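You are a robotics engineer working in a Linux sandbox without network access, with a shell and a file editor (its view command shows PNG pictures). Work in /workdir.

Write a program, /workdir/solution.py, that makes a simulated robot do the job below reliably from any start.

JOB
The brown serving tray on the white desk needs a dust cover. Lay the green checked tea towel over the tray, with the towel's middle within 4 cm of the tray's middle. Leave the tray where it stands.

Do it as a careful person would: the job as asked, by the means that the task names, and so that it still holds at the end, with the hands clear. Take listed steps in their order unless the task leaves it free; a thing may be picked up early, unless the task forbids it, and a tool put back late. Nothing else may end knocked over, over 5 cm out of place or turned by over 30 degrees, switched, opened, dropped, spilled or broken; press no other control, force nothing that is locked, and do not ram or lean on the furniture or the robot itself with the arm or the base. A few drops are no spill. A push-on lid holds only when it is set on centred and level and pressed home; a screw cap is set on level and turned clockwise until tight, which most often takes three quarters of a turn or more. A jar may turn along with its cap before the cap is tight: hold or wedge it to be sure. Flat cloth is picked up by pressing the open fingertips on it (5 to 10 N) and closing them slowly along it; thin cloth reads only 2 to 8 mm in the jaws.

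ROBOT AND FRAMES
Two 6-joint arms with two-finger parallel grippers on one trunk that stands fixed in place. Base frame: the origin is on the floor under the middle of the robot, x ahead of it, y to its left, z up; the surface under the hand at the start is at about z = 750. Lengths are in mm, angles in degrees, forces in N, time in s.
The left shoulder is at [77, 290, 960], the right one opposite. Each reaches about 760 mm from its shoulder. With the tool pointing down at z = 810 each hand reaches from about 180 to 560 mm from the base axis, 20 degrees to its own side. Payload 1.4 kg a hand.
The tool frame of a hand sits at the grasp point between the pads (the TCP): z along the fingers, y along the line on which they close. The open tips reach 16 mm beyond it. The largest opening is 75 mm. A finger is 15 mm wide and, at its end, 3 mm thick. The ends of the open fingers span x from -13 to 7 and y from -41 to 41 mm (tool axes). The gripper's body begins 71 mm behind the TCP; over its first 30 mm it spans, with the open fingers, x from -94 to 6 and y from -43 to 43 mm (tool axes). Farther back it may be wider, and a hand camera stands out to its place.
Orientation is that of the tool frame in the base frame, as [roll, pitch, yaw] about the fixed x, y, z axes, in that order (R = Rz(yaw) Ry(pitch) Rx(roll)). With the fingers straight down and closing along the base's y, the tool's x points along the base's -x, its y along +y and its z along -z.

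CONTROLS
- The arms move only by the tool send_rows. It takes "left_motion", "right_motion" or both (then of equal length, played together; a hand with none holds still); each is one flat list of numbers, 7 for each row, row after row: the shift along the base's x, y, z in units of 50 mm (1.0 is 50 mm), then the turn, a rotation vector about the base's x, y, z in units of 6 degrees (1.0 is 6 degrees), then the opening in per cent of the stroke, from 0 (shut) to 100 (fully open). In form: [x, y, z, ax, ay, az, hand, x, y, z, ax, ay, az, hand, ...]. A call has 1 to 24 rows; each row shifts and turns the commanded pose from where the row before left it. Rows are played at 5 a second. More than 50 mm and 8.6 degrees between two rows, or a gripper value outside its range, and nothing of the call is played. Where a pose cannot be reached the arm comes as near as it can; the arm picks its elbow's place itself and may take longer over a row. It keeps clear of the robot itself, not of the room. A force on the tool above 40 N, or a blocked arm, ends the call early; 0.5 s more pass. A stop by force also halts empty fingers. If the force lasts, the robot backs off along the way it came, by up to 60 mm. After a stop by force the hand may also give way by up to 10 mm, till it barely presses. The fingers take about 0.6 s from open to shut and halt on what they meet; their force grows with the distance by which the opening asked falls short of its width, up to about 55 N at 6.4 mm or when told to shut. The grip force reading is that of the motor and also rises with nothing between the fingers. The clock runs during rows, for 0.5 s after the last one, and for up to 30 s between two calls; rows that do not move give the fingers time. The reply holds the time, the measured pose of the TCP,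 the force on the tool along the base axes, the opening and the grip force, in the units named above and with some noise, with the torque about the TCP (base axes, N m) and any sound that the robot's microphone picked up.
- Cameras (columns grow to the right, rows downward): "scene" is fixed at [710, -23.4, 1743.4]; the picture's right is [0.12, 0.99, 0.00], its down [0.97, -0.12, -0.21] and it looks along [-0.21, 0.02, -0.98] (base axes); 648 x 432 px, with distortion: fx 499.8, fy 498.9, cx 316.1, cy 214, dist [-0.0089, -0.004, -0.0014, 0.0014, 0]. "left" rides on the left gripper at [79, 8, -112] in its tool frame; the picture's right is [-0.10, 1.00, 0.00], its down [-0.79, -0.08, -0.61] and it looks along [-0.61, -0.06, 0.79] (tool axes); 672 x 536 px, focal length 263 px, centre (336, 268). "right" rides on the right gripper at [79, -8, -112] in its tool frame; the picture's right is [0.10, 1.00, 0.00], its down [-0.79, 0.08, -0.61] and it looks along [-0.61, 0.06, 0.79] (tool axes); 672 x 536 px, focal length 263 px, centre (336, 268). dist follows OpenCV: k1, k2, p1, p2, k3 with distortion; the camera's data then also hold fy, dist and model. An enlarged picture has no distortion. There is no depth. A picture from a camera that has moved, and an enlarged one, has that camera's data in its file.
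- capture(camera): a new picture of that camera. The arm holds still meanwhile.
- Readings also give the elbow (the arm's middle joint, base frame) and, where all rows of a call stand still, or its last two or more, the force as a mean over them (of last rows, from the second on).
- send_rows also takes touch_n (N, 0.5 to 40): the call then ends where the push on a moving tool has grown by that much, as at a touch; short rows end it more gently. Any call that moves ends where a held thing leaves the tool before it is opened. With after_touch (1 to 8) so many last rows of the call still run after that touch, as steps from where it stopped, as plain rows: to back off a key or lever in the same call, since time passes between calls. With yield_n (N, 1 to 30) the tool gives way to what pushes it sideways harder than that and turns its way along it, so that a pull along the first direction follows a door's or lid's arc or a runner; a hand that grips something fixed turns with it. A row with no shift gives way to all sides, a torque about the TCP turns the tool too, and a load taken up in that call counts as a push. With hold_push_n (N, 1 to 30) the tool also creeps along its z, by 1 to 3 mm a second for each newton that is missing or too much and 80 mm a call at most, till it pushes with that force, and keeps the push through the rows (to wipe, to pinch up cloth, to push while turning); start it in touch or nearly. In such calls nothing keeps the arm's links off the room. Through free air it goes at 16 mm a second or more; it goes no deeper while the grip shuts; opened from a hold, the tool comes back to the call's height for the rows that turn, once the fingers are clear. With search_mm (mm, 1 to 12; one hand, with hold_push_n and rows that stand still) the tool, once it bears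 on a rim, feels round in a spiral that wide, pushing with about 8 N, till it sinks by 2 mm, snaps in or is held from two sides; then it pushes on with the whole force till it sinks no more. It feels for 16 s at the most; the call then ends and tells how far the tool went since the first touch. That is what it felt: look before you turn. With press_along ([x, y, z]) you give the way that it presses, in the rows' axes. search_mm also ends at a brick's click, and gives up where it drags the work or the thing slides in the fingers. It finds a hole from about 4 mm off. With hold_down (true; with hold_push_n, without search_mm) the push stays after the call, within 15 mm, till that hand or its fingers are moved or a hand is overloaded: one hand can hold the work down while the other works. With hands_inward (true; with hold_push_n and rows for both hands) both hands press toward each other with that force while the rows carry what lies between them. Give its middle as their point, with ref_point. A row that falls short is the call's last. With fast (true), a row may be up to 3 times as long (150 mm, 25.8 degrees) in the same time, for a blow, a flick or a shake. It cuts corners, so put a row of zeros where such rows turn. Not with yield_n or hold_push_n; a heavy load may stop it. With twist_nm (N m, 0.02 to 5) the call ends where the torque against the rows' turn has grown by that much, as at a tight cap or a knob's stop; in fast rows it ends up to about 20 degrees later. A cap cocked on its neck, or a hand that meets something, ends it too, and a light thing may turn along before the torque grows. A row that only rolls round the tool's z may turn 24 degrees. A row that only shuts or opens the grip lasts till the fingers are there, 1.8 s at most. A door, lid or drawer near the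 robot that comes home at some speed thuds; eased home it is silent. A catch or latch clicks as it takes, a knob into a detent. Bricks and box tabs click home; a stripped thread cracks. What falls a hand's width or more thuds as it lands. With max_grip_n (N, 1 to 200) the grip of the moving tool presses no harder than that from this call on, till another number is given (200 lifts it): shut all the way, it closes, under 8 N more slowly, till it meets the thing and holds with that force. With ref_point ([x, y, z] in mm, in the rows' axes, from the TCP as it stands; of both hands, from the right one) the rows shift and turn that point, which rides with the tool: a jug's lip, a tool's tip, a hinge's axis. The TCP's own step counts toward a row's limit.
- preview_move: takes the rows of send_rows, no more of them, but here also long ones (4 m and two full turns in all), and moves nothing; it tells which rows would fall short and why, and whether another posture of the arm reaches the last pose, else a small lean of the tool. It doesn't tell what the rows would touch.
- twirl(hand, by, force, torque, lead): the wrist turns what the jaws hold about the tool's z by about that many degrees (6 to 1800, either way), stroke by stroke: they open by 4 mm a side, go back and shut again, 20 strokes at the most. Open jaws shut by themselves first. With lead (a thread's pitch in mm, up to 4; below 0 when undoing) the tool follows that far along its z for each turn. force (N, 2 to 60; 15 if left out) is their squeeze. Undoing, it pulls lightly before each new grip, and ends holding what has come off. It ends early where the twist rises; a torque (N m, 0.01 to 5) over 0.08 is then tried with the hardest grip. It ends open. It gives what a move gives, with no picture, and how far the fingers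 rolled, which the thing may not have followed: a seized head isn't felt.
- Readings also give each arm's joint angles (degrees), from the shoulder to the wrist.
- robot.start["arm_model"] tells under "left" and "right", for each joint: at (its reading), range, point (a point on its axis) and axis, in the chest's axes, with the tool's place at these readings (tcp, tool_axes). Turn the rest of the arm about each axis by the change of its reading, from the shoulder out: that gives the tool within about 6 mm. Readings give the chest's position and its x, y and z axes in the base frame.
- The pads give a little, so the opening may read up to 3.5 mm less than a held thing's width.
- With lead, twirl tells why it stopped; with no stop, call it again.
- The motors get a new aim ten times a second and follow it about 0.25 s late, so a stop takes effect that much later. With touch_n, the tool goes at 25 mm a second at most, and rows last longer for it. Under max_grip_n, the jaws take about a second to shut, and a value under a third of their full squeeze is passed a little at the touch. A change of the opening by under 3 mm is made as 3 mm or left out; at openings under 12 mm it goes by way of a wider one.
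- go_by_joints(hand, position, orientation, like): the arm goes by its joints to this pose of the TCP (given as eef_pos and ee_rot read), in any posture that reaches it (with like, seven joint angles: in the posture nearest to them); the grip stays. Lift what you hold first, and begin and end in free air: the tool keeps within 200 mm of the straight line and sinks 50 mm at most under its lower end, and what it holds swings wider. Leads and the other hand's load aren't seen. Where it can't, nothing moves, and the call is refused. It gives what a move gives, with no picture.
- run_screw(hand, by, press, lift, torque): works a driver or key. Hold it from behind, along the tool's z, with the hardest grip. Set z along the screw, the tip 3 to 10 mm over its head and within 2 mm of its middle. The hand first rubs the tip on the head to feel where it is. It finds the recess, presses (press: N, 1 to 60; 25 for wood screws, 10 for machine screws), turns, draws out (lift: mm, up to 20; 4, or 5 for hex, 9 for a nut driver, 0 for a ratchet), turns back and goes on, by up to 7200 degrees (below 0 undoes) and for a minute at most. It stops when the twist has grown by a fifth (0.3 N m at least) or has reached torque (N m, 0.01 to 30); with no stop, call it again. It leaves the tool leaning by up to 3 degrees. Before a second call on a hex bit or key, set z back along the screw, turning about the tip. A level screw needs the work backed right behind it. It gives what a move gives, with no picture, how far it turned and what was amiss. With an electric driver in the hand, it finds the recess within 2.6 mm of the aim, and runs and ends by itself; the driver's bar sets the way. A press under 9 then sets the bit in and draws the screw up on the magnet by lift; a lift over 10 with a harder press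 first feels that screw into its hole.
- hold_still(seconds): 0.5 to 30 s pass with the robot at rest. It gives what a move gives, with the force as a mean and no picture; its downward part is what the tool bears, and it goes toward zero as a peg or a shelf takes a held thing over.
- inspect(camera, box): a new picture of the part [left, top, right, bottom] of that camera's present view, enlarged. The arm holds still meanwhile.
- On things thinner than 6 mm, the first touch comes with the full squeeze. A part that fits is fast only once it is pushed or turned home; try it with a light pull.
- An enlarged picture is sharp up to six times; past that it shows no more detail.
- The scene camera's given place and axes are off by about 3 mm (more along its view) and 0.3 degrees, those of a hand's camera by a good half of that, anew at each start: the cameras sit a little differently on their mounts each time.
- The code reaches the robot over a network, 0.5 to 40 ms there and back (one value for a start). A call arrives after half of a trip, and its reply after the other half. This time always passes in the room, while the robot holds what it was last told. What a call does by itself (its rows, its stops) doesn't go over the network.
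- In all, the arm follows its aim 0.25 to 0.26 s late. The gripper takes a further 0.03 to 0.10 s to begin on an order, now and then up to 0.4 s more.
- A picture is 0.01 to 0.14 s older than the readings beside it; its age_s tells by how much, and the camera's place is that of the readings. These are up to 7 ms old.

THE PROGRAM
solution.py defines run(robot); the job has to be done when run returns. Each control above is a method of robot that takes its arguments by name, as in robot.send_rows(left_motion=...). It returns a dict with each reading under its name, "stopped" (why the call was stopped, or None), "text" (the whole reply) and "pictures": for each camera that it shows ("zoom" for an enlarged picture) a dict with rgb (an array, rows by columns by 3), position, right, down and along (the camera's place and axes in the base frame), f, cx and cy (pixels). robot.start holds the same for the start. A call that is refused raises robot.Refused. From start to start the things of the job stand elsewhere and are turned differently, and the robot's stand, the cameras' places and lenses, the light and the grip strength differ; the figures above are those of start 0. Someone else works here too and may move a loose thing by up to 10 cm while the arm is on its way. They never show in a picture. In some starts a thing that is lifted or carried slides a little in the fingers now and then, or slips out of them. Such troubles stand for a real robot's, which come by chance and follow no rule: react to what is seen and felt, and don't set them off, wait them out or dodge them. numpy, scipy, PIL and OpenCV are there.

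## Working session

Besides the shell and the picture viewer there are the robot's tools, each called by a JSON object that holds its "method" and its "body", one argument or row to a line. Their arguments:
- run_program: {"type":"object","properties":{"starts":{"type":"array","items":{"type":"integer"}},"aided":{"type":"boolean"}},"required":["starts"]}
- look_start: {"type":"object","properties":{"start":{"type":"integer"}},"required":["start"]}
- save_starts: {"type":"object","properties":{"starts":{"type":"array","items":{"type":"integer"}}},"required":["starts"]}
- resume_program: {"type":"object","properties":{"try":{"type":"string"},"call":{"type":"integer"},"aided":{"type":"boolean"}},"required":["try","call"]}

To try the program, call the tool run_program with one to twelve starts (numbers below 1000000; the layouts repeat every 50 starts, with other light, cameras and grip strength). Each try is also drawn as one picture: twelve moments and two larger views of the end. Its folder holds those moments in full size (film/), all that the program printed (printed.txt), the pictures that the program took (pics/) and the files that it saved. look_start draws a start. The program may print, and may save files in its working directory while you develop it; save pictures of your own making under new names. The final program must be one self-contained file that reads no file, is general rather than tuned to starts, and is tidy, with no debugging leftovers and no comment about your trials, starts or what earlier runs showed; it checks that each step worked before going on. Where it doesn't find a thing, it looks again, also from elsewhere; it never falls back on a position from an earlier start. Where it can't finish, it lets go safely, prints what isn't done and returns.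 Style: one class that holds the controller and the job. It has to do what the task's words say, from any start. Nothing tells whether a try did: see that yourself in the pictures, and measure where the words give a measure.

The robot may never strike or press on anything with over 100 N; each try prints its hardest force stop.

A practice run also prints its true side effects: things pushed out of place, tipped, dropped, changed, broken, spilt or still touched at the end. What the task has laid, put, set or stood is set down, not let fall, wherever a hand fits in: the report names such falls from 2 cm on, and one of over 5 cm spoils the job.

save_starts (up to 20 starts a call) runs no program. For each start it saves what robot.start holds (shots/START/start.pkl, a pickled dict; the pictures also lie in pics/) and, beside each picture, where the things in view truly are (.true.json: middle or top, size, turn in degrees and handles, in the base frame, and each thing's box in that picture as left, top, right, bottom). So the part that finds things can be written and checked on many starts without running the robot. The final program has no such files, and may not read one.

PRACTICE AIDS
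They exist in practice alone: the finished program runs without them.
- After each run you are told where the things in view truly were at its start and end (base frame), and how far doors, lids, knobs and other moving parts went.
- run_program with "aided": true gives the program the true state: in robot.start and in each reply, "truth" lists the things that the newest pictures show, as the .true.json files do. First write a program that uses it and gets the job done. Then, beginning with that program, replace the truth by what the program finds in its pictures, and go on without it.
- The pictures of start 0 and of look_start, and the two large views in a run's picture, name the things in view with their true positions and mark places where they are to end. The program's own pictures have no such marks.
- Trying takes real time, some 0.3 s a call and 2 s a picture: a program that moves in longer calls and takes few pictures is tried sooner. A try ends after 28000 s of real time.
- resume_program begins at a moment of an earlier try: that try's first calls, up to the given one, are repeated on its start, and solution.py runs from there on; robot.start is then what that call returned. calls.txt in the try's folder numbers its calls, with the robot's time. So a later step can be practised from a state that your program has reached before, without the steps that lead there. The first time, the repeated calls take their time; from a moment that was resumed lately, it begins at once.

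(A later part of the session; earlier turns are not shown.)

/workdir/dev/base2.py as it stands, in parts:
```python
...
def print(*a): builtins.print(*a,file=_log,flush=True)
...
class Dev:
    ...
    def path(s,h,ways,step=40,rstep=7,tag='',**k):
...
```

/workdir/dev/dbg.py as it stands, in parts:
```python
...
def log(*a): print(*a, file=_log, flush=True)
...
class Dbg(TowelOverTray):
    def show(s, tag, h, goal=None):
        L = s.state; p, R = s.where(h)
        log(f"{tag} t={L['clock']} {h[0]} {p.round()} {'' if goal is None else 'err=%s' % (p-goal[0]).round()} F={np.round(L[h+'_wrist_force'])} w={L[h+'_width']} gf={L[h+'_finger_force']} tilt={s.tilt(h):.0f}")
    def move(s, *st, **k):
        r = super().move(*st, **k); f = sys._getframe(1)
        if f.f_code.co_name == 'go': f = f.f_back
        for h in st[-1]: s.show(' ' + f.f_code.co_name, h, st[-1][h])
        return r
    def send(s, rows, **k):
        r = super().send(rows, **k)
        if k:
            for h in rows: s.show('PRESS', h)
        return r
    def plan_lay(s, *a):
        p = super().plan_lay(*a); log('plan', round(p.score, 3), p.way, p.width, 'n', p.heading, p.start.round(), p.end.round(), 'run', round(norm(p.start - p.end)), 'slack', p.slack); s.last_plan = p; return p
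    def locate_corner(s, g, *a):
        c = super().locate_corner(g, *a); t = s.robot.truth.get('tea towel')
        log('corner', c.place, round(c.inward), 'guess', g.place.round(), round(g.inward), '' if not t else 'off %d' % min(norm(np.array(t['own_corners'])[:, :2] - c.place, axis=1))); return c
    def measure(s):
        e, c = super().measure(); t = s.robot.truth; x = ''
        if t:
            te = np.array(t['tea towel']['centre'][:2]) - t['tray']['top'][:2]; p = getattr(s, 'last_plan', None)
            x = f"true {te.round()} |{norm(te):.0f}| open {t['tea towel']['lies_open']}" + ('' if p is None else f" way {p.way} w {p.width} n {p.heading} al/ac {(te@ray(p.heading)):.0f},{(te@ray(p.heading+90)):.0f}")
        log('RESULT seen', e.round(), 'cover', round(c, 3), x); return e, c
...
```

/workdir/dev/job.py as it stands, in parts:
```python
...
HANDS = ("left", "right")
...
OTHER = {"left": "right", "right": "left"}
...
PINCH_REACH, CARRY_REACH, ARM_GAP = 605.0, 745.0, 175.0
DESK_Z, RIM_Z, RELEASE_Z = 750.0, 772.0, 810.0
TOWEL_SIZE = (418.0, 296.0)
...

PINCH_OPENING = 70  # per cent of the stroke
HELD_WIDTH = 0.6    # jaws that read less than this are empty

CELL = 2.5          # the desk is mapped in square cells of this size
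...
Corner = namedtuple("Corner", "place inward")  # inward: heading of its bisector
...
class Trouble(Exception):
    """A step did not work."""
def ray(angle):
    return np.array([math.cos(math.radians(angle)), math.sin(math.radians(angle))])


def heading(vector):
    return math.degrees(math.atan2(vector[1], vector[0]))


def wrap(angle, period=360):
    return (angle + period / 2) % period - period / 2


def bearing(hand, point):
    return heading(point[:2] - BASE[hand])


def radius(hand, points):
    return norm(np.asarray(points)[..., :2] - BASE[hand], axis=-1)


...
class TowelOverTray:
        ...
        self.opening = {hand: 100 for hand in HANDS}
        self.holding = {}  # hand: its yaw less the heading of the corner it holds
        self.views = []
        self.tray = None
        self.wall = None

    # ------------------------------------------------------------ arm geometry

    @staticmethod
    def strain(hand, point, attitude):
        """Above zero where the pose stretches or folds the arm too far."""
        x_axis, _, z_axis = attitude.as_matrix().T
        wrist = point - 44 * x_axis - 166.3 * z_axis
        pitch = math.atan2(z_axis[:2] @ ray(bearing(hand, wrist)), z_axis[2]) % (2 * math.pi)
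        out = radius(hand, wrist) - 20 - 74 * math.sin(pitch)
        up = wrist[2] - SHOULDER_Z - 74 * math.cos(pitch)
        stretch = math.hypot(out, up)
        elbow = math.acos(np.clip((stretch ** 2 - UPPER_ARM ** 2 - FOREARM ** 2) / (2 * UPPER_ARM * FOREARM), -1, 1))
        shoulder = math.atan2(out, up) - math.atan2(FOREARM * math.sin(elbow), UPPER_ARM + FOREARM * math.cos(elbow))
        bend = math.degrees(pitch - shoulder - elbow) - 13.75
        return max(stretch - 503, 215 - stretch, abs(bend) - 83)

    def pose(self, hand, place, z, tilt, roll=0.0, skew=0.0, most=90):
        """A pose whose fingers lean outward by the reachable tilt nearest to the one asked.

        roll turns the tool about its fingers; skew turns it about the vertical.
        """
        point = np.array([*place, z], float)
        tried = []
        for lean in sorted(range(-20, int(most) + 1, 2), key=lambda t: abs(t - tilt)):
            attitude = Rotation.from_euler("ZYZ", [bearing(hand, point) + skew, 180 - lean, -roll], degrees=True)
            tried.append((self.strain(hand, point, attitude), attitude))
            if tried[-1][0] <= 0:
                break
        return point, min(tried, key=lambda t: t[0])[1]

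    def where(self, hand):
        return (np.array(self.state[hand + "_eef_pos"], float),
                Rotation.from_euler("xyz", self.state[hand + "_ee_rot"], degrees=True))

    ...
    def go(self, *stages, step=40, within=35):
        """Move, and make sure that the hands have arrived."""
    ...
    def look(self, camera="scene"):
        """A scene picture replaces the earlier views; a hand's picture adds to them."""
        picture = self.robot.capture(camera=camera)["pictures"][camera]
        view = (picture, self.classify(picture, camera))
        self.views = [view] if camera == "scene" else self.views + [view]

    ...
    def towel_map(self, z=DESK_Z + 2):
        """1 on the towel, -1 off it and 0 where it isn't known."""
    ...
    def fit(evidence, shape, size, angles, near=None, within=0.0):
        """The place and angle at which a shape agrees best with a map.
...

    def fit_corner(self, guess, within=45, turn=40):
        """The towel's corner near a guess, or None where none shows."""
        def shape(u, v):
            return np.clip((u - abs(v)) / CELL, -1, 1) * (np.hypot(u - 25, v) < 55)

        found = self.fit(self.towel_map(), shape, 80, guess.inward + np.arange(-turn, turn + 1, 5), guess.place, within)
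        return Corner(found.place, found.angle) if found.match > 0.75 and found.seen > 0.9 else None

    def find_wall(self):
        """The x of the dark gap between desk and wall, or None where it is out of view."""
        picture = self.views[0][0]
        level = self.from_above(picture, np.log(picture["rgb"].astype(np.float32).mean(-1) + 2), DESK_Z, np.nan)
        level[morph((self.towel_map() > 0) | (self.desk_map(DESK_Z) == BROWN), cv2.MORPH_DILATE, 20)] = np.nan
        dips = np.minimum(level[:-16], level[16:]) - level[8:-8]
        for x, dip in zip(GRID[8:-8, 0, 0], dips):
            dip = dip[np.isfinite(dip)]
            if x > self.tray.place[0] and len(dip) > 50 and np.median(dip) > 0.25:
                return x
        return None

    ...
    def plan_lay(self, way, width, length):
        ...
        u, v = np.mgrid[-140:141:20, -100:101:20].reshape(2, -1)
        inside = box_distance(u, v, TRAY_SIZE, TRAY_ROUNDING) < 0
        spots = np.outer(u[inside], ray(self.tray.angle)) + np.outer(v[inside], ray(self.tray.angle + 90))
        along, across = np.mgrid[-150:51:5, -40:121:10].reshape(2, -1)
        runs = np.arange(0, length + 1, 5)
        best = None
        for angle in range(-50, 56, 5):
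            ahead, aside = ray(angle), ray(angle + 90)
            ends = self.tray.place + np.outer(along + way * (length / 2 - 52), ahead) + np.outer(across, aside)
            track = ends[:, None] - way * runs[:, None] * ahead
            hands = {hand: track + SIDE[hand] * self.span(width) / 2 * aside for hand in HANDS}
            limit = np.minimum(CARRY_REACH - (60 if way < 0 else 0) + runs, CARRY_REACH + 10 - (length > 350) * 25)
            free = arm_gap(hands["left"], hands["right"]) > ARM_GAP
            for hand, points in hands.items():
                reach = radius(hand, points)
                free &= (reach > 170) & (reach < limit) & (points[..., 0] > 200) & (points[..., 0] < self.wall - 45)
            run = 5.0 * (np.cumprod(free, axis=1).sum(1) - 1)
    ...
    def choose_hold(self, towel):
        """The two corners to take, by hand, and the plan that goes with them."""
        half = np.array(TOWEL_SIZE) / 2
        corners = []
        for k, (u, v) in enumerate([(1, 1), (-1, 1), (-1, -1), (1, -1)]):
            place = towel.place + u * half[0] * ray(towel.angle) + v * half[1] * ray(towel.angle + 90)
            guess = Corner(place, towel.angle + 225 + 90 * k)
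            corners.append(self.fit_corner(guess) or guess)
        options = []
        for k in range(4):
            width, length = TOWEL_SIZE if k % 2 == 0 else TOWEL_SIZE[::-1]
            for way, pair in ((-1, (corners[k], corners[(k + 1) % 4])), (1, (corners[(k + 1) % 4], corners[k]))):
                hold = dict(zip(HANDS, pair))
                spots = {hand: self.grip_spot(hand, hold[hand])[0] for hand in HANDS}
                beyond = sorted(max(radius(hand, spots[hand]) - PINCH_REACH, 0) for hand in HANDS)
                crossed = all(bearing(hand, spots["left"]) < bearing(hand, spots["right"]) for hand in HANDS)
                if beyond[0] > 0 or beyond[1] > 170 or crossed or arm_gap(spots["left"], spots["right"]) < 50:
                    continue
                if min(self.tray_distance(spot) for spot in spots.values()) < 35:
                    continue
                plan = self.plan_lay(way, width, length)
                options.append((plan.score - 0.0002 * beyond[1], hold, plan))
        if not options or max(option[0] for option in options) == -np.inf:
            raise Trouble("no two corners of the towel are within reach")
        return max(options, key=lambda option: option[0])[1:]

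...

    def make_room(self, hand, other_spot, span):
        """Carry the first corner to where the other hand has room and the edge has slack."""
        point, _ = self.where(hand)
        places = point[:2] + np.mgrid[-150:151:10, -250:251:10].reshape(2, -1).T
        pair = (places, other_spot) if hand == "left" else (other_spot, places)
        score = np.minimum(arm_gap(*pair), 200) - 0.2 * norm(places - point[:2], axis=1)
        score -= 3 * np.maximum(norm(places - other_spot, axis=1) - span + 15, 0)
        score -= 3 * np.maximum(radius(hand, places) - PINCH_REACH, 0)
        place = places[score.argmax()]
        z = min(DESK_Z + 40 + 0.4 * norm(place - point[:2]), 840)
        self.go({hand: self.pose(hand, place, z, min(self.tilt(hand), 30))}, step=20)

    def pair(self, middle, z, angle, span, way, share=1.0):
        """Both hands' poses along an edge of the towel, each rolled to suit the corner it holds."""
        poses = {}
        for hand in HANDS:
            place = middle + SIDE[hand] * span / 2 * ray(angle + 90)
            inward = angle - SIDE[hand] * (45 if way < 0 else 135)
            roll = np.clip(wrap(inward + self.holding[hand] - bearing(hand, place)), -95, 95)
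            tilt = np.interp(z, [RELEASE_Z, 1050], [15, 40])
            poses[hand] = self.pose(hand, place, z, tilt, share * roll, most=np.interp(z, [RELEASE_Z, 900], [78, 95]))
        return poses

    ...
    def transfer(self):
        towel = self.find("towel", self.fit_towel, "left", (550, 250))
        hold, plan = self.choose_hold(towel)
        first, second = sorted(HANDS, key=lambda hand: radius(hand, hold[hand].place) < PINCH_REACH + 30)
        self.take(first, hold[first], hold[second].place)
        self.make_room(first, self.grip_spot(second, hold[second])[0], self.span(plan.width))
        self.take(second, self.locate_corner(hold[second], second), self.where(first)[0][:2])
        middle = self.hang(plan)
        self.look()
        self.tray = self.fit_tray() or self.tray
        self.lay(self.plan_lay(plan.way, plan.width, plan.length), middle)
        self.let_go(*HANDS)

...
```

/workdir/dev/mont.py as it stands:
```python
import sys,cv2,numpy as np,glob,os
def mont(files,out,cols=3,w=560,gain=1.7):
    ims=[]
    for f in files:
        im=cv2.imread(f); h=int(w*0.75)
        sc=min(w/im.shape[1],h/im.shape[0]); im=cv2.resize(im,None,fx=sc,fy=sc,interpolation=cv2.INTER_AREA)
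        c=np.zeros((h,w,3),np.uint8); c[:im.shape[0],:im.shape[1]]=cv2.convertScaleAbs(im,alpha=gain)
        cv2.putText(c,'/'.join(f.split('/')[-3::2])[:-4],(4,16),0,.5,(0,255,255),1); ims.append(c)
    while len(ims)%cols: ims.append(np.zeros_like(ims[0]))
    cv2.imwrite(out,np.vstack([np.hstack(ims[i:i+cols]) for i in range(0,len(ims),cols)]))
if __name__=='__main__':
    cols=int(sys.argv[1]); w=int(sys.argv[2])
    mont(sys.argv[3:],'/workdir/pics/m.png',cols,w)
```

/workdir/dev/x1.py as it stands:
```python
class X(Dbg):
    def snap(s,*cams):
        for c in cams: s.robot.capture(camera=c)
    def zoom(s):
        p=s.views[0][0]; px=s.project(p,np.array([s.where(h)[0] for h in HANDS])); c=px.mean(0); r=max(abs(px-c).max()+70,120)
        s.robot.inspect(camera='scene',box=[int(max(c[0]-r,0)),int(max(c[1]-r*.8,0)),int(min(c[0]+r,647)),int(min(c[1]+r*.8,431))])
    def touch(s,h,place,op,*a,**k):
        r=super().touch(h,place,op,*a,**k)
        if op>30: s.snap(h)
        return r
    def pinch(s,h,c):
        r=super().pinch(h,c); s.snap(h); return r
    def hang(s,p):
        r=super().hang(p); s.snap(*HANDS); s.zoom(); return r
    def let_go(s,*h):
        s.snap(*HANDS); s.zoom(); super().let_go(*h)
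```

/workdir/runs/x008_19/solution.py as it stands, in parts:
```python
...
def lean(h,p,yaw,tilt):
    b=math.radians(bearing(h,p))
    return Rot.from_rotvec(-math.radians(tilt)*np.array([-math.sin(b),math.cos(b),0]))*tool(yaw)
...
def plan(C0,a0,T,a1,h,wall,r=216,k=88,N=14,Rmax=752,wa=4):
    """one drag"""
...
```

View /workdir/pics/m.png

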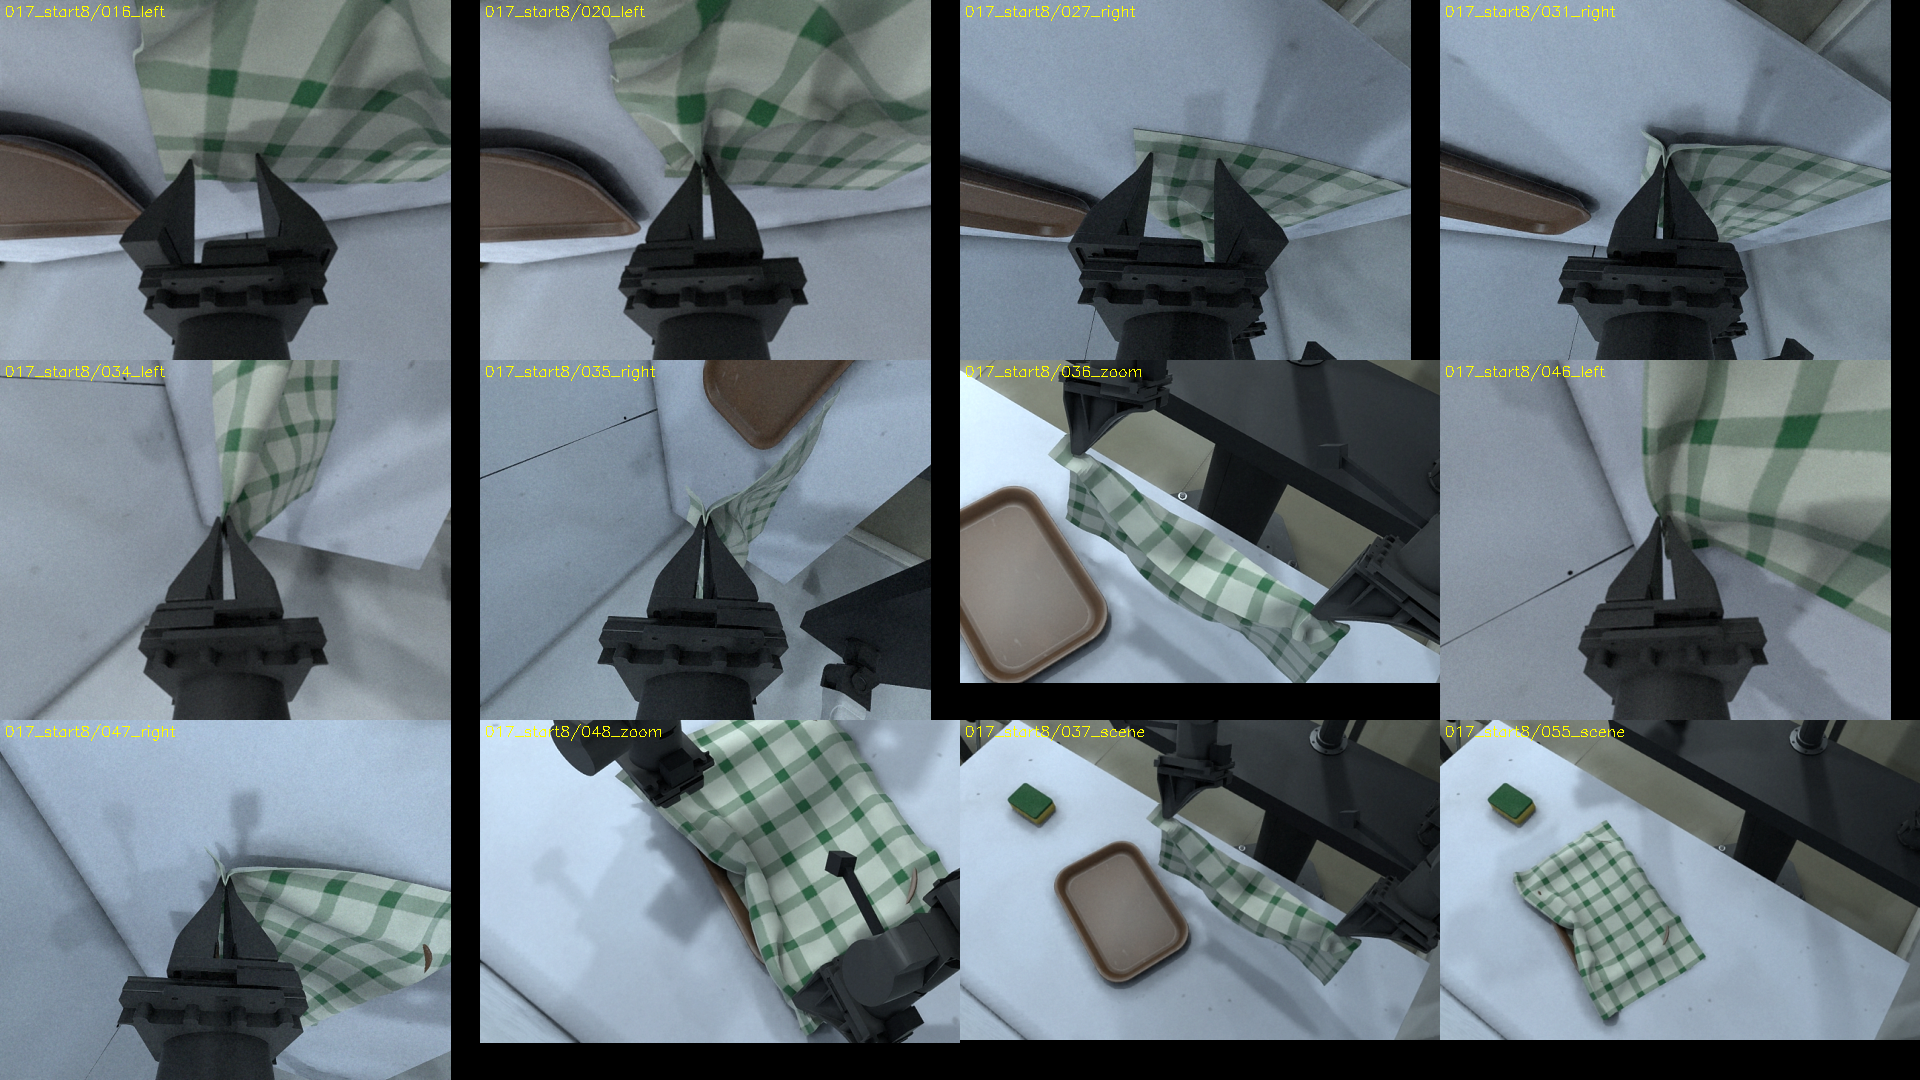

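```bash
cd /workdir && cp dev/job.py dev/job_v1.py
python3 - <<'E'
import sys; sys.path.insert(0,'dev')
from job import *
class R: start={}
j=TowelOverTray(R())
for r in (140,160,180,200,220,250):
    for z in (780,800,850):
        p,a=j.pose('left',(60+r,300),z,0); print(r,z,round(math.degrees(math.asin(a.as_matrix()[0,2]))),round(j.strain('left',p,a)),end=' | ')
    print()
for skew in (0,15,28,40):
    for tilt in (20,30,36,42):
        best=0
        for r in range(400,720,5):
            p=np.array([60+r,300,766.]); a=Rotation.from_euler("ZYZ",[skew,180-tilt,0],degrees=True)
            if j.strain('left',p,a)<=0: best=r
        print('skew',skew,'tilt',tilt,best,end=' | ')
    print()
E
```

```text
140 780 -12 -3 | 140 800 -10 -1 | 140 850 -2 0 | 
160 780 -6 -1 | 160 800 -6 -7 | 160 850 0 -10 | 
180 780 -2 -5 | 180 800 0 -4 | 180 850 0 -27 | 
200 780 0 -17 | 200 800 0 -23 | 200 850 0 -39 | 
220 780 0 -36 | 220 800 0 -42 | 220 850 0 -38 | 
250 780 0 -53 | 250 800 0 -49 | 250 850 0 -37 | 
skew 0 tilt 20 560 | skew 0 tilt 30 600 | skew 0 tilt 36 625 | skew 0 tilt 42 650 | 
skew 15 tilt 20 560 | skew 15 tilt 30 600 | skew 15 tilt 36 620 | skew 15 tilt 42 645 | 
skew 28 tilt 20 555 | skew 28 tilt 30 590 | skew 28 tilt 36 615 | skew 28 tilt 42 635 | 
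skew 40 tilt 20 550 | skew 40 tilt 30 580 | skew 40 tilt 36 600 | skew 40 tilt 42 620 | 
```

```bash
cd /workdir && python3 - <<'E'
import re
s=open('dev/job.py').read()
def rep(a,b,cnt=1):
    global s
    assert s.count(a)>=1,a
    s=s.replace(a,b)
def between(a,b,new):
    global s
    i=s.index(a); j=s.index(b,i); s=s[:i]+new+s[j:]

rep('''PINCH_OPENING = 70  # per cent of the stroke
HELD_WIDTH = 0.6    # jaws that read less than this are empty
''','''STROKE = 75.0
PINCH_OPENING = 70  # per cent of the stroke
MARGIN = 7.0        # between an open fingertip and the edge of the cloth
HELD_WIDTH = 0.6    # jaws that read less than this are empty
''')
between('    def fit_corner(','    def find_wall(','''    def fit_corner(self, guess, within=45, z=DESK_Z + 2, seen=0.9):
        """The towel's corner near a guess, or None where none shows."""
        def shape(u, v):
            return np.clip((u - abs(v)) / CELL, -1, 1) * (np.hypot(u - 25, v) < 55)

        found = self.fit(self.towel_map(z), shape, 80, guess.inward + np.arange(-40, 41, 4), guess.place, within)
        return Corner(found.place, found.angle) if found.match > 0.75 and found.seen > seen else None

''')
between('    @staticmethod\n    def grip_spot','    def plan_lay(','''    @staticmethod
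    def grip_spot(hand, corner, margin=MARGIN):
        """Where to pinch a corner so that both fingers are just on the cloth, and the tool's skew."""
        skew = np.clip(wrap(corner.inward - bearing(hand, corner.place), 180), -28, 28)
        closing = ray(bearing(hand, corner.place) + skew + 90) * STROKE * PINCH_OPENING / 200
        edges = ray(corner.inward - 45), ray(corner.inward + 45)
        return corner.place + sum(edge * (margin + abs(edge @ closing)) for edge in edges), skew

    @staticmethod
    def span(width):
        """How far apart the hands are when the edge between them is taut."""
        return width - 88

''')
rep('way * (length / 2 - 52)','way * (length / 2 - 32)')
between('    def touch(','    def make_room(','''    def fingertips(self, hand):
        point, attitude = self.where(hand)
        return point + attitude.apply([4, 0, 16])

    def touch(self, hand, corner, margin):
        """Rest the open fingertips on a corner, guided by the hand's camera; true if it shows them there."""
        spot, skew = self.grip_spot(hand, corner, margin)
        attitude = self.pose(hand, spot, DESK_Z + 14, 20 if OTHER[hand] in self.holding else 0, skew=skew, most=36)[1]
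        point = np.array([*spot, DESK_Z]) - attitude.apply([4, 0, 16])
        self.opening[hand] = PINCH_OPENING
        self.go({hand: self.pose(hand, point[:2], point[2] + 60, lean(attitude), skew=skew)})
        self.go({hand: (point + [0, 0, 12], attitude)}, step=15)
        self.move({hand: (point - [0, 0, 10], attitude)}, step=8)
        for _ in range(4):
            tips = self.fingertips(hand)
            self.views = []
            self.look(hand)
            corner = self.fit_corner(corner, 40, tips[2], 0.5)
            if corner is None:
                return False
            miss = self.grip_spot(hand, corner, margin)[0] - tips[:2]
            if norm(miss) < 4.5:
                break
            hop = [(0, 0, 15)] * 2 + [(*miss / 2, 0)] * 2 + [(0, 0, -10)] * 3
            self.send({hand: [[*np.divide(shift, 50), 0, 0, 0, PINCH_OPENING] for shift in hop]})
        return True

    def rise(self, hand):
        """Take the push off and lift the fingertips a little."""
        point, attitude = self.where(hand)
        self.move({hand: (point + [0, 0, 55], attitude)}, step=15)

    def pinch(self, hand):
        """Press the open fingers on the cloth and close them along it; true if they hold it."""
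        way = np.array([*(-0.4 * ray(bearing(hand, self.where(hand)[0]))), -1])
        openings = [PINCH_OPENING] * 3 + list(np.linspace(PINCH_OPENING - 5, 18, 9)) + [0, 0]
        self.send({hand: [[0] * 6 + [opening] for opening in openings]},
                  hold_push_n=7, press_along=(way / norm(way)).tolist())
        self.opening[hand] = 0
        self.rise(hand)
        return self.state[hand + "_width"] > HELD_WIDTH

    def take(self, hand, corner):
        for attempt in range(5):
            if self.touch(hand, corner, MARGIN + 4 * attempt):
                yaw = heading(self.where(hand)[1].as_matrix()[:, 1]) - 90
                if self.pinch(hand):
                    self.holding[hand] = yaw - corner.inward
                    return
            self.let_go(hand)
            corner = self.locate_corner(corner, hand)
        raise Trouble("a corner of the towel could not be pinched up")

    def draw_near(self, hand, far, near):
        """Drag the towel by the edge opposite a far corner, until the hand can reach that corner.

        The other hand takes the near corner, at the far one's side, and keeps it.
        """
        along = (far.place - near.place) / norm(far.place - near.place)
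        across = ray(2 * near.inward - heading(along))
        width = min(TOWEL_SIZE) if norm(far.place - near.place) > np.mean(TOWEL_SIZE) else max(TOWEL_SIZE)
        third = Corner(near.place + width * across, heading(along - across))
        self.take(hand, self.fit_corner(third) or third)
        self.take(OTHER[hand], self.locate_corner(near, OTHER[hand]))
        spot, pull = self.grip_spot(hand, far)[0], 0
        while radius(hand, spot - pull * along) > PINCH_REACH - 30 and radius(hand, self.where(hand)[0][:2] - pull * along) > 170:
            pull += 5
        self.go({h: self.pose(h, self.where(h)[0][:2] - pull * along, DESK_Z + 42, 0 if h == hand else 20) for h in HANDS}, step=12)
        self.let_go(hand)
        return Corner(far.place - pull * along, far.inward)

''')
rep('''def bearing(hand, point):''','''def lean(attitude):
    """The angle between the fingers and straight down."""
    return math.degrees(math.acos(-attitude.as_matrix()[2, 2]))


def bearing(hand, point):''')
rep('''        for lean in sorted(range(-20, int(most) + 1, 2), key=lambda t: abs(t - tilt)):
            attitude = Rotation.from_euler("ZYZ", [bearing(hand, point) + skew, 180 - lean, -roll], degrees=True)''','''        for angle in sorted(range(-20, int(most) + 1, 2), key=lambda t: abs(t - tilt)):
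            attitude = Rotation.from_euler("ZYZ", [bearing(hand, point) + skew, 180 - angle, -roll], degrees=True)''')
rep('-95, 95)','-80, 80)')
between('        first, second = sorted(HANDS','        middle = self.hang(plan)','''        second, first = sorted(HANDS, key=lambda hand: -radius(hand, hold[hand].place))
        if radius(second, self.grip_spot(second, hold[second])[0]) > PINCH_REACH:
            hold[second] = self.draw_near(second, hold[second], hold[first])
        else:
            self.take(first, hold[first])
        self.make_room(first, self.grip_spot(second, hold[second])[0], self.span(plan.width))
        self.take(second, self.locate_corner(hold[second], second))
''')
rep('beyond[1] > 170','beyond[1] > 200')
open('dev/job.py','w').write(s)

d=open('dev/dbg.py').read()
d=d.replace('''tilt={s.tilt(h):.0f}")''','''tilt={s.tilt(h):.0f} J7={L[h+'_joint angles'][6]:.0f}")''')
d=d.replace('''    def measure(s):''','''    def fit_corner(s, g, within=45, z=DESK_Z + 2, seen=0.9):
        c = super().fit_corner(g, within, z, seen)
        if sys._getframe(1).f_code.co_name == 'touch':
            L = sys._getframe(1).f_locals; h = L['hand']
            log('  handview', h, None if c is None else f"{c.place} {c.inward:.0f} guess {g.place} {g.inward:.0f} miss {(s.grip_spot(h, c, L['margin'])[0] - L['tips'][:2]).round(1)} z {z:.0f}")
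        return c
    def measure(s):''')
open('dev/dbg.py','w').write(d)
E
sed -i 's/^    def touch.*/    def touch_(s,h,place,op,*a,**k):/; s/def pinch(s,h,c)/def pinch(s,h)/; s/super().pinch(h,c)/super().pinch(h)/; s/        s.snap(\*HANDS); s.zoom(); super().let_go(\*h)/        (len(h)==2 and (s.snap(*HANDS), s.zoom())); super().let_go(*h)/' dev/x1.py
cat dev/job.py dev/dbg.py dev/x1.py > solution.py; python3 -c "import solution" && rm -f log.txt
```

```text
(no output)
```

{"method": "run_program", "body": {
  "starts": [8,7],
  "aided": true
}}

```text
start 8: the program crashed; ended at 72 s after 46 calls; force stops 0; side effects: towel is still touched; picture: runs/018_start8/film.png
truly, at the start (base frame, mm): tea towel middle [550.0, 171.0, 751.0], its own corners [[337.0, 307.0, 752.0], [350.0, 12.0, 751.0], [766.0, 35.0, 754.0], [748.0, 332.0, 752.0]], 99% lying open; tray top [538.0, -172.0, 754.0], turned -113.0 degrees; serving tray middle [538.0, -172.0, 761.0], turned -113.0 degrees; sponge middle [450.0, -518.0, 766.0]
truly, at the end (base frame, mm): tea towel middle [429.0, 21.0, 946.0], its own corners [[455.0, -167.0, 803.0], [428.0, -174.0, 1076.0], [488.0, 208.0, 1045.0], [451.0, 178.0, 815.0]], 21% lying open; tray top [538.0, -172.0, 754.0], turned -113.0 degrees; serving tray middle [538.0, -172.0, 761.0], turned -113.0 degrees
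Traceback (most recent call last):
  File "solution.py", line 683, in run
    try: globals().get("X", Dbg)(Spy(robot)).run()
         ~~~~~~~~~~~~~~~~~~~~~~~~~~~~~~~~~~~~~~~^^
  File "solution.py", line 622, in run
    self.transfer()
    ~~~~~~~~~~~~~^^
  File "solution.py", line 611, in transfer
    middle = self.hang(plan)
  File "solution.py", line 698, in hang
    r=super().hang(p); s.snap(*HANDS); s.zoom(); return r
                                       ~~~~~~^^
  File "solution.py", line 690, in zoom
    s.robot.inspect(camera='scene',box=[int(max(c[0]-r,0)),int(max(c[1]-r*.8,0)),int(min(c[0]+r,647)),int(min(c[1]+r*.8,431))])
    ~~~~~~~~~~~~~~~^^^^^^^^^^^^^^^^^^^^^^^^^^^^^^^^^^^^^^^^^^^^^^^^^^^^^^^^^^^^^^^^^^^^^^^^^^^^^^^^^^^^^^^^^^^^^^^^^^^^^^^^^^^^
  File "solution.py", line 641, in f
    r = getattr(s.r, n)(**k)
Refused: -4 is not a number from 0 to 432

start 7: the program crashed; ended at 64 s after 44 calls; force stops 3, the hardest at 40 N; side effects: towel is still touched; picture: runs/018_start7/film.png
truly, at the start (base frame, mm): tea towel middle [600.0, 171.0, 751.0], its own corners [[387.0, 307.0, 752.0], [400.0, 12.0, 751.0], [816.0, 35.0, 754.0], [798.0, 331.0, 752.0]], 99% lying open; tray top [766.0, -185.0, 754.0], turned -81.0 degrees
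truly, at the end (base frame, mm): tea towel middle [437.0, 6.0, 950.0], its own corners [[504.0, -172.0, 826.0], [430.0, -188.0, 1068.0], [497.0, 199.0, 1030.0], [441.0, 195.0, 811.0]], 22% lying open; tray top [766.0, -185.0, 754.0], turned -81.0 degrees
Traceback (most recent call last):
  File "solution.py", line 683, in run
    try: globals().get("X", Dbg)(Spy(robot)).run()
         ~~~~~~~~~~~~~~~~~~~~~~~~~~~~~~~~~~~~~~~^^
  File "solution.py", line 622, in run
    self.transfer()
    ~~~~~~~~~~~~~^^
  File "solution.py", line 611, in transfer
    middle = self.hang(plan)
  File "solution.py", line 698, in hang
    r=super().hang(p); s.snap(*HANDS); s.zoom(); return r
                                       ~~~~~~^^
  File "solution.py", line 690, in zoom
    s.robot.inspect(camera='scene',box=[int(max(c[0]-r,0)),int(max(c[1]-r*.8,0)),int(min(c[0]+r,647)),int(min(c[1]+r*.8,431))])
    ~~~~~~~~~~~~~~~^^^^^^^^^^^^^^^^^^^^^^^^^^^^^^^^^^^^^^^^^^^^^^^^^^^^^^^^^^^^^^^^^^^^^^^^^^^^^^^^^^^^^^^^^^^^^^^^^^^^^^^^^^^^
  File "solution.py", line 641, in f
    r = getattr(s.r, n)(**k)
Refused: -4 is not a number from 0 to 432
```

```bash
cd /workdir && cat runs/018_start8/log.txt | cut -c1-170; cat runs/018_start7/log.txt | cut -c1-190; ls runs/018_start8/pics/*.png | wc -l; python3 dev/mont.py 5 384 $(ls runs/018_start8/pics/*.png | grep -v 000_ | tail -20)
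```

```text
 park t=2.2 l [231. 432. 998.] err=[ 1.  2. -2.] F=[ 2.  0. -1.] w=74.9 gf=0.1 tilt=10 J7=0
 park t=2.2 r [ 229. -430.  997.] err=[-1.  0. -3.] F=[ 2.  1. -2.] w=74.9 gf=0.0 tilt=10 J7=0
   towel [550, 171, 751] [[337, 307, 752], [350, 12, 751], [766, 35, 754], [748, 332, 752]] open 0.99
plan 0.92 -1 296.0 n 25 [731. -82.] [ 382. -245.] run 385 slack 0
plan 0.984 -1 418.0 n -10 [ 704. -198.] [ 428. -150.] run 280 slack 0
plan 0.988 1 418.0 n -15 [ 370. -124.] [ 655. -200.] run 295 slack 0
 touch t=6.8 l [364. 269. 831.] err=[ 0. -3.  5.] F=[-5.  1.  1.] w=52.8 gf=0.1 tilt=0 J7=-24
 touch t=8.1 l [365. 270. 781.] err=[ 1. -1.  3.] F=[-2. -0.  2.] w=52.8 gf=0.0 tilt=1 J7=-24
 touch t=10.0 l [366. 272. 766.] err=[ 2.  0. 10.] F=[-2. -1. 10.] w=52.1 gf=0.1 tilt=0 J7=-25
   towel [550, 172, 751] [[337, 310, 752], [349, 13, 751], [766, 35, 754], [748, 332, 752]] open 1.0
  handview left [340.  307.5] -50 guess [342.5 305. ] -46 miss [-8.5  0.3] z 750
   towel [550, 172, 751] [[335, 310, 753], [349, 13, 751], [766, 35, 754], [748, 332, 752]] open 1.0
  handview left [337.5 307.5] -50 guess [340.  307.5] -50 miss [-2.7 -1.7] z 750
PRESS t=17.6 l [356. 274. 766.]  F=[ 0. -1. 11.] w=2.1 gf=54.1 tilt=0 J7=-25
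 rise t=19.1 l [348. 276. 801.] err=[ -9.   2. -20.] F=[-1. -0. -2.] w=2.1 gf=54.4 tilt=1 J7=-25
   towel [535, 180, 756] [[320, 300, 791], [335, 42, 751], [752, 44, 754], [720, 341, 752]] open 0.91
   towel [535, 180, 756] [[320, 300, 791], [335, 42, 751], [752, 44, 754], [720, 341, 752]] open 0.91
corner [340.   42.5] 404 guess [352.  12.] 408 off 5
 touch t=22.5 r [368.  65. 830.] err=[ 3. -2.  4.] F=[-7. -8.  1.] w=52.8 gf=0.0 tilt=21 J7=6
 touch t=23.9 r [364.  69. 783.] err=[-1.  3.  5.] F=[ 0. -1.  2.] w=52.8 gf=0.0 tilt=20 J7=6
 touch t=26.0 r [369.  74. 769.] err=[ 5.  8. 12.] F=[-3. -3.  6.] w=52.1 gf=0.1 tilt=22 J7=6
   towel [536, 181, 756] [[320, 300, 791], [341, 45, 751], [752, 44, 754], [720, 341, 752]] open 0.9
  handview right [345.  40.] 408 guess [340.   42.5] 404 miss [-1.7 -9. ] z 752
   towel [535, 181, 756] [[320, 300, 791], [342, 50, 751], [751, 44, 754], [720, 341, 752]] open 0.9
  handview right [347.5  42.5] 408 guess [345.  40.] 408 miss [2.6 2.1] z 751
PRESS t=32.7 r [376.  76. 766.]  F=[-2. -1. 10.] w=2.4 gf=54.0 tilt=26 J7=6
 rise t=34.0 r [361.  61. 783.] err=[-15. -15. -38.] F=[ 4.  5. -3.] w=2.4 gf=54.2 tilt=21 J7=6
   towel [529, 179, 758] [[320, 296, 791], [342, 52, 785], [736, 37, 754], [719, 335, 752]] open 0.86
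 draw_near t=36.8 l [227. 264. 794.] err=[ 3. -3.  2.] F=[ 5. -3. -2.] w=2.1 gf=54.3 tilt=4 J7=-0
 draw_near t=36.8 r [237.  58. 796.] err=[2. 3. 4.] F=[ 2.  3. -1.] w=2.4 gf=53.6 tilt=21 J7=1
 let_go t=40.3 l [226. 270. 866.] err=[-4.  7. -3.] F=[ 1.  0. -5.] w=34.3 gf=0.0 tilt=5 J7=-0
 let_go t=41.7 l [313. 282. 979.] err=[ 4.  1. -1.] F=[-3. -1. -3.] w=34.3 gf=0.1 tilt=20 J7=0
 park t=43.6 l [ 230.  428. 1005.] err=[ 0. -2.  5.] F=[-2. -3. -3.] w=34.3 gf=0.1 tilt=11 J7=1
 make_room t=45.5 r [310. -36. 834.] err=[-3. -5. -1.] F=[-2. -1. -2.] w=2.4 gf=53.7 tilt=17 J7=-1
   towel [407, 125, 756] [[268, 162, 660], [292, -44, 838], [630, 36, 754], [552, 324, 752]] open 0.79
corner [632.5  35. ] 510 guess [644.  25.] 498 off 2
 touch t=48.9 l [601.  58. 832.] err=[3. 3. 6.] F=[-14.   5.   0.] w=52.1 gf=0.0 tilt=31 J7=-5
 touch t=50.3 l [597.  53. 778.] err=[-0. -2.  0.] F=[-12.   6.   1.] w=52.1 gf=0.0 tilt=28 J7=-5
 touch t=51.4 l [606.  50. 774.] err=[ 8. -5. 18.] F=[-2. -0.  4.] w=52.1 gf=0.1 tilt=30 J7=-5
   towel [410, 119, 755] [[275, 161, 661], [292, -44, 839], [639, 32, 754], [554, 318, 752]] open 0.81
  handview left [640.   22.5] 510 guess [632.5  35. ] 510 miss [-1.  -6.9] z 758
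   towel [413, 114, 754] [[276, 159, 662], [293, -44, 839], [647, 31, 754], [554, 315, 752]] open 0.82
  handview left [647.5  22.5] 514 guess [640.   22.5] 510 miss [ 9.3 -3.1] z 758
   towel [420, 107, 754] [[278, 160, 667], [293, -44, 839], [657, 25, 754], [563, 309, 752]] open 0.84
  handview left [660.   17.5] 514 guess [647.5  22.5] 514 miss [ 8.1 -1.2] z 759
  NOTE left hand out of reach, approached as far as the arm can: row 4 (row 4: the arm is stretched; short by 4.0 mm and 0.0 degrees)
   towel [419, 107, 754] [[276, 160, 667], [293, -44, 839], [655, 25, 754], [563, 309, 752]] open 0.84
  handview left [662.5  15. ] 514 guess [660.   17.5] 514 miss [19.7 -9.1] z 768
  NOTE left hand out of reach, approached as far as the arm can: row 2 (row 2: the arm is stretched; short by 8.0 mm and 0.0 degrees)
PRESS t=65.6 l [605.  44. 773.]  F=[ 5. -2.  9.] w=1.8 gf=54.0 tilt=34 J7=-4
 rise t=66.9 l [577.  57. 776.] err=[-27.  13. -52.] F=[-2.  2. -0.] w=1.8 gf=53.7 tilt=27 J7=-4
   towel [423, 103, 756] [[276, 162, 673], [293, -44, 840], [623, 20, 762], [576, 297, 752]] open 0.8
 hang t=71.5 l [ 441.  170. 1073.] err=[ 1. -1.  5.] F=[ 4. -2.  3.] w=1.8 gf=53.8 tilt=39 J7=57
 hang t=71.5 r [ 435. -158. 1068.] err=[-5.  1.  0.] F=[-5. -1. -4.] w=2.4 gf=54.0 tilt=39 J7=-73
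   towel [430, 22, 946] [[451, -167, 802], [427, -174, 1076], [488, 208, 1045], [457, 180, 816]] open 0.21
   towel [430, 22, 946] [[453, -167, 803], [427, -174, 1076], [488, 208, 1045], [453, 179, 815]] open 0.21
 park t=2.4 l [232. 431. 996.] err=[ 2.  1. -4.] F=[ 1.  0. -2.] w=75.0 gf=0.0 tilt=9 J7=0
 park t=2.4 r [ 227. -431.  999.] err=[-3. -1. -1.] F=[-2.  3. -2.] w=75.0 gf=0.2 tilt=9 J7=-0
   towel [600, 171, 751] [[387, 307, 752], [400, 12, 751], [816, 35, 754], [798, 331, 752]] open 0.99
plan -0.003 -1 296.0 n 25 [ 742. -147.] [ 579. -223.] run 180 slack 0
plan 0.421 1 418.0 n 10 [ 485. -199.] [ 776. -148.] run 295 slack 70
 touch t=6.4 l [404. 280. 834.] err=[-2.  0.  8.] F=[-7. -0.  1.] w=53.0 gf=0.0 tilt=1 J7=-24
 touch t=7.7 l [408. 280. 778.] err=[2. 1. 0.] F=[-2. -1.  1.] w=53.0 gf=0.0 tilt=0 J7=-25
 touch t=8.8 l [409. 279. 765.] err=[ 3. -1.  9.] F=[ 0. -0.  6.] w=52.9 gf=0.0 tilt=1 J7=-25
   towel [600, 171, 751] [[387, 307, 752], [400, 12, 751], [816, 35, 754], [798, 331, 752]] open 0.99
  handview left [390. 300.] -38 guess [385.  312.5] -46 miss [ 9.9 -6.3] z 749
   towel [600, 172, 751] [[384, 307, 752], [400, 12, 751], [816, 35, 754], [798, 332, 752]] open 1.0
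  handview left [387.5 300. ] -42 guess [390. 300.] -38 miss [-2.  -3.1] z 749
PRESS t=14.9 l [417. 275. 764.]  F=[ 1.  0. 10.] w=2.2 gf=60.0 tilt=1 J7=-24
 rise t=16.2 l [407. 274. 793.] err=[-10.  -1. -26.] F=[-0.  0. -2.] w=2.2 gf=60.1 tilt=1 J7=-24
   towel [589, 178, 755] [[375, 303, 791], [390, 36, 751], [807, 43, 754], [773, 340, 752]] open 0.92
   towel [589, 178, 755] [[375, 303, 791], [390, 36, 751], [807, 43, 754], [773, 340, 752]] open 0.92
corner [390.   37.5] 408 guess [398.  15.] 408 off 1
 touch t=19.7 r [418.  64. 829.] err=[5. 1. 2.] F=[-8. -9.  1.] w=53.0 gf=0.0 tilt=21 J7=-2
 touch t=21.0 r [416.  64. 783.] err=[2. 1. 4.] F=[-6. -6.  2.] w=53.0 gf=0.1 tilt=20 J7=-2
 touch t=22.3 r [418.  68. 769.] err=[ 5.  5. 13.] F=[-2. -2.  7.] w=53.0 gf=0.0 tilt=22 J7=-2
   towel [589, 179, 755] [[375, 303, 791], [392, 41, 751], [807, 43, 754], [773, 340, 752]] open 0.91
  handview right [387.5  45. ] 400 guess [390.   37.5] 408 miss [-4.2 -1.4] z 753
PRESS t=28.0 r [424.  76. 768.]  F=[ 1.  1. 10.] w=2.0 gf=60.1 tilt=25 J7=-3
 rise t=29.3 r [407.  62. 778.] err=[-18. -14. -46.] F=[ 0.  0. -2.] w=2.0 gf=60.0 tilt=20 J7=-3
   towel [573, 173, 757] [[375, 295, 790], [381, 47, 776], [772, 26, 754], [770, 325, 752]] open 0.85
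 draw_near t=33.0 l [229. 257. 796.] err=[7. 0. 4.] F=[ 2. -1. -2.] w=2.0 gf=60.1 tilt=4 J7=-1
 draw_near t=33.0 r [222.  56. 799.] err=[-0.  4.  7.] F=[ 2.  4. -1.] w=2.0 gf=60.1 tilt=21 J7=0
 let_go t=36.5 l [227. 260. 871.] err=[-4.  1. -0.] F=[-0.  1. -2.] w=34.2 gf=0.1 tilt=5 J7=-1
 let_go t=37.8 l [309. 277. 978.] err=[-0. -1. -2.] F=[ 1. -1. -1.] w=34.2 gf=0.1 tilt=20 J7=0
 park t=39.7 l [233. 430. 999.] err=[ 3. -0. -1.] F=[-2. -3. -4.] w=34.2 gf=0.0 tilt=11 J7=1
 make_room t=41.4 r [299. -32. 832.] err=[-1. -3. -3.] F=[ 0.  2. -3.] w=2.0 gf=60.0 tilt=19 J7=-1
   towel [393, 106, 750] [[334, 111, 616], [273, -46, 832], [606, 19, 754], [529, 307, 752]] open 0.69
corner [605.   22.5] 510 guess [630.  28.] 498 off 3
 touch t=44.9 l [570.  46. 834.] err=[-1.  4.  8.] F=[-12.   6.  -1.] w=52.0 gf=0.0 tilt=26 J7=-2
 touch t=46.2 l [573.  40. 778.] err=[ 2. -2.  0.] F=[-15.   8.   0.] w=52.0 gf=0.0 tilt=24 J7=-3
 touch t=47.3 l [581.  35. 775.] err=[ 9. -7. 19.] F=[ 1. -1.  8.] w=52.0 gf=0.0 tilt=26 J7=-3
   towel [396, 99, 750] [[337, 107, 616], [274, -46, 832], [612, 15, 754], [530, 302, 752]] open 0.71
  handview left [620.   -7.5] 506 guess [605.   22.5] 510 miss [  6.5 -20.6] z 759
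   towel [397, 97, 749] [[340, 104, 616], [274, -46, 832], [615, 15, 754], [528, 300, 752]] open 0.71
  handview left [652.5 -30. ] 506 guess [620.   -7.5] 506 miss [ 17.7 -18.2] z 800
  NOTE left hand out of reach, approached as far as the arm can: row 3 (row 3: the arm is stretched; short by 12.0 mm and 0.0 degrees)
  NOTE stopped in row 4 (left hand): the force on the tool passed its limit at 40 N (the readings are from after the stop); the commanded pose is now the measured one
   towel [397, 94, 749] [[342, 102, 616], [274, -46, 832], [616, 13, 754], [528, 298, 752]] open 0.71
  handview left [657.5 -17.5] 522 guess [652.5 -30. ] 506 miss [ 24. -18.] z 787
  NOTE left hand out of reach, approached as far as the arm can: row 2 (row 2: the arm is stretched; short by 8.0 mm and 0.0 degrees)
  NOTE stopped in row 3 (left hand): the force on the tool passed its limit at 40 N (the readings are from after the stop); the commanded pose is now the measured one
   towel [397, 94, 749] [[342, 102, 616], [274, -46, 832], [616, 13, 754], [528, 298, 752]] open 0.71
  handview left [632.5 -12.5] 510 guess [657.5 -17.5] 522 miss [ 20.7 -15.3] z 774
  NOTE left hand out of reach, approached as far as the arm can: row 3 (row 3: the arm can't take that pose from this posture; short by 14.0 mm and 0.0 degrees)
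  NOTE stopped in row 4 (left hand): the force on the tool passed its limit at 40 N (the readings are from after the stop); the commanded pose is now the measured one
PRESS t=58.7 l [558.  32. 774.]  F=[ 4. -2. 10.] w=1.4 gf=60.1 tilt=25 J7=-1
 rise t=60.0 l [536.  44. 782.] err=[-22.  12. -48.] F=[ 1. -0. -4.] w=1.4 gf=60.8 tilt=20 J7=-2
   towel [396, 93, 750] [[342, 100, 615], [274, -46, 832], [585, 19, 765], [529, 294, 752]] open 0.67
 hang t=64.3 l [ 447.  163. 1080.] err=[ 7. -5. 12.] F=[ 6. -2.  5.] w=1.4 gf=59.7 tilt=40 J7=59
 hang t=64.3 r [ 436. -161. 1066.] err=[-4.  1. -2.] F=[-6. -2. -5.] w=2.2 gf=60.1 tilt=39 J7=-73
   towel [437, 6, 950] [[505, -170, 826], [429, -188, 1067], [498, 199, 1030], [443, 196, 811]] open 0.22
   towel [437, 6, 950] [[505, -171, 826], [430, -188, 1068], [498, 199, 1030], [442, 196, 811]] open 0.22
19
```

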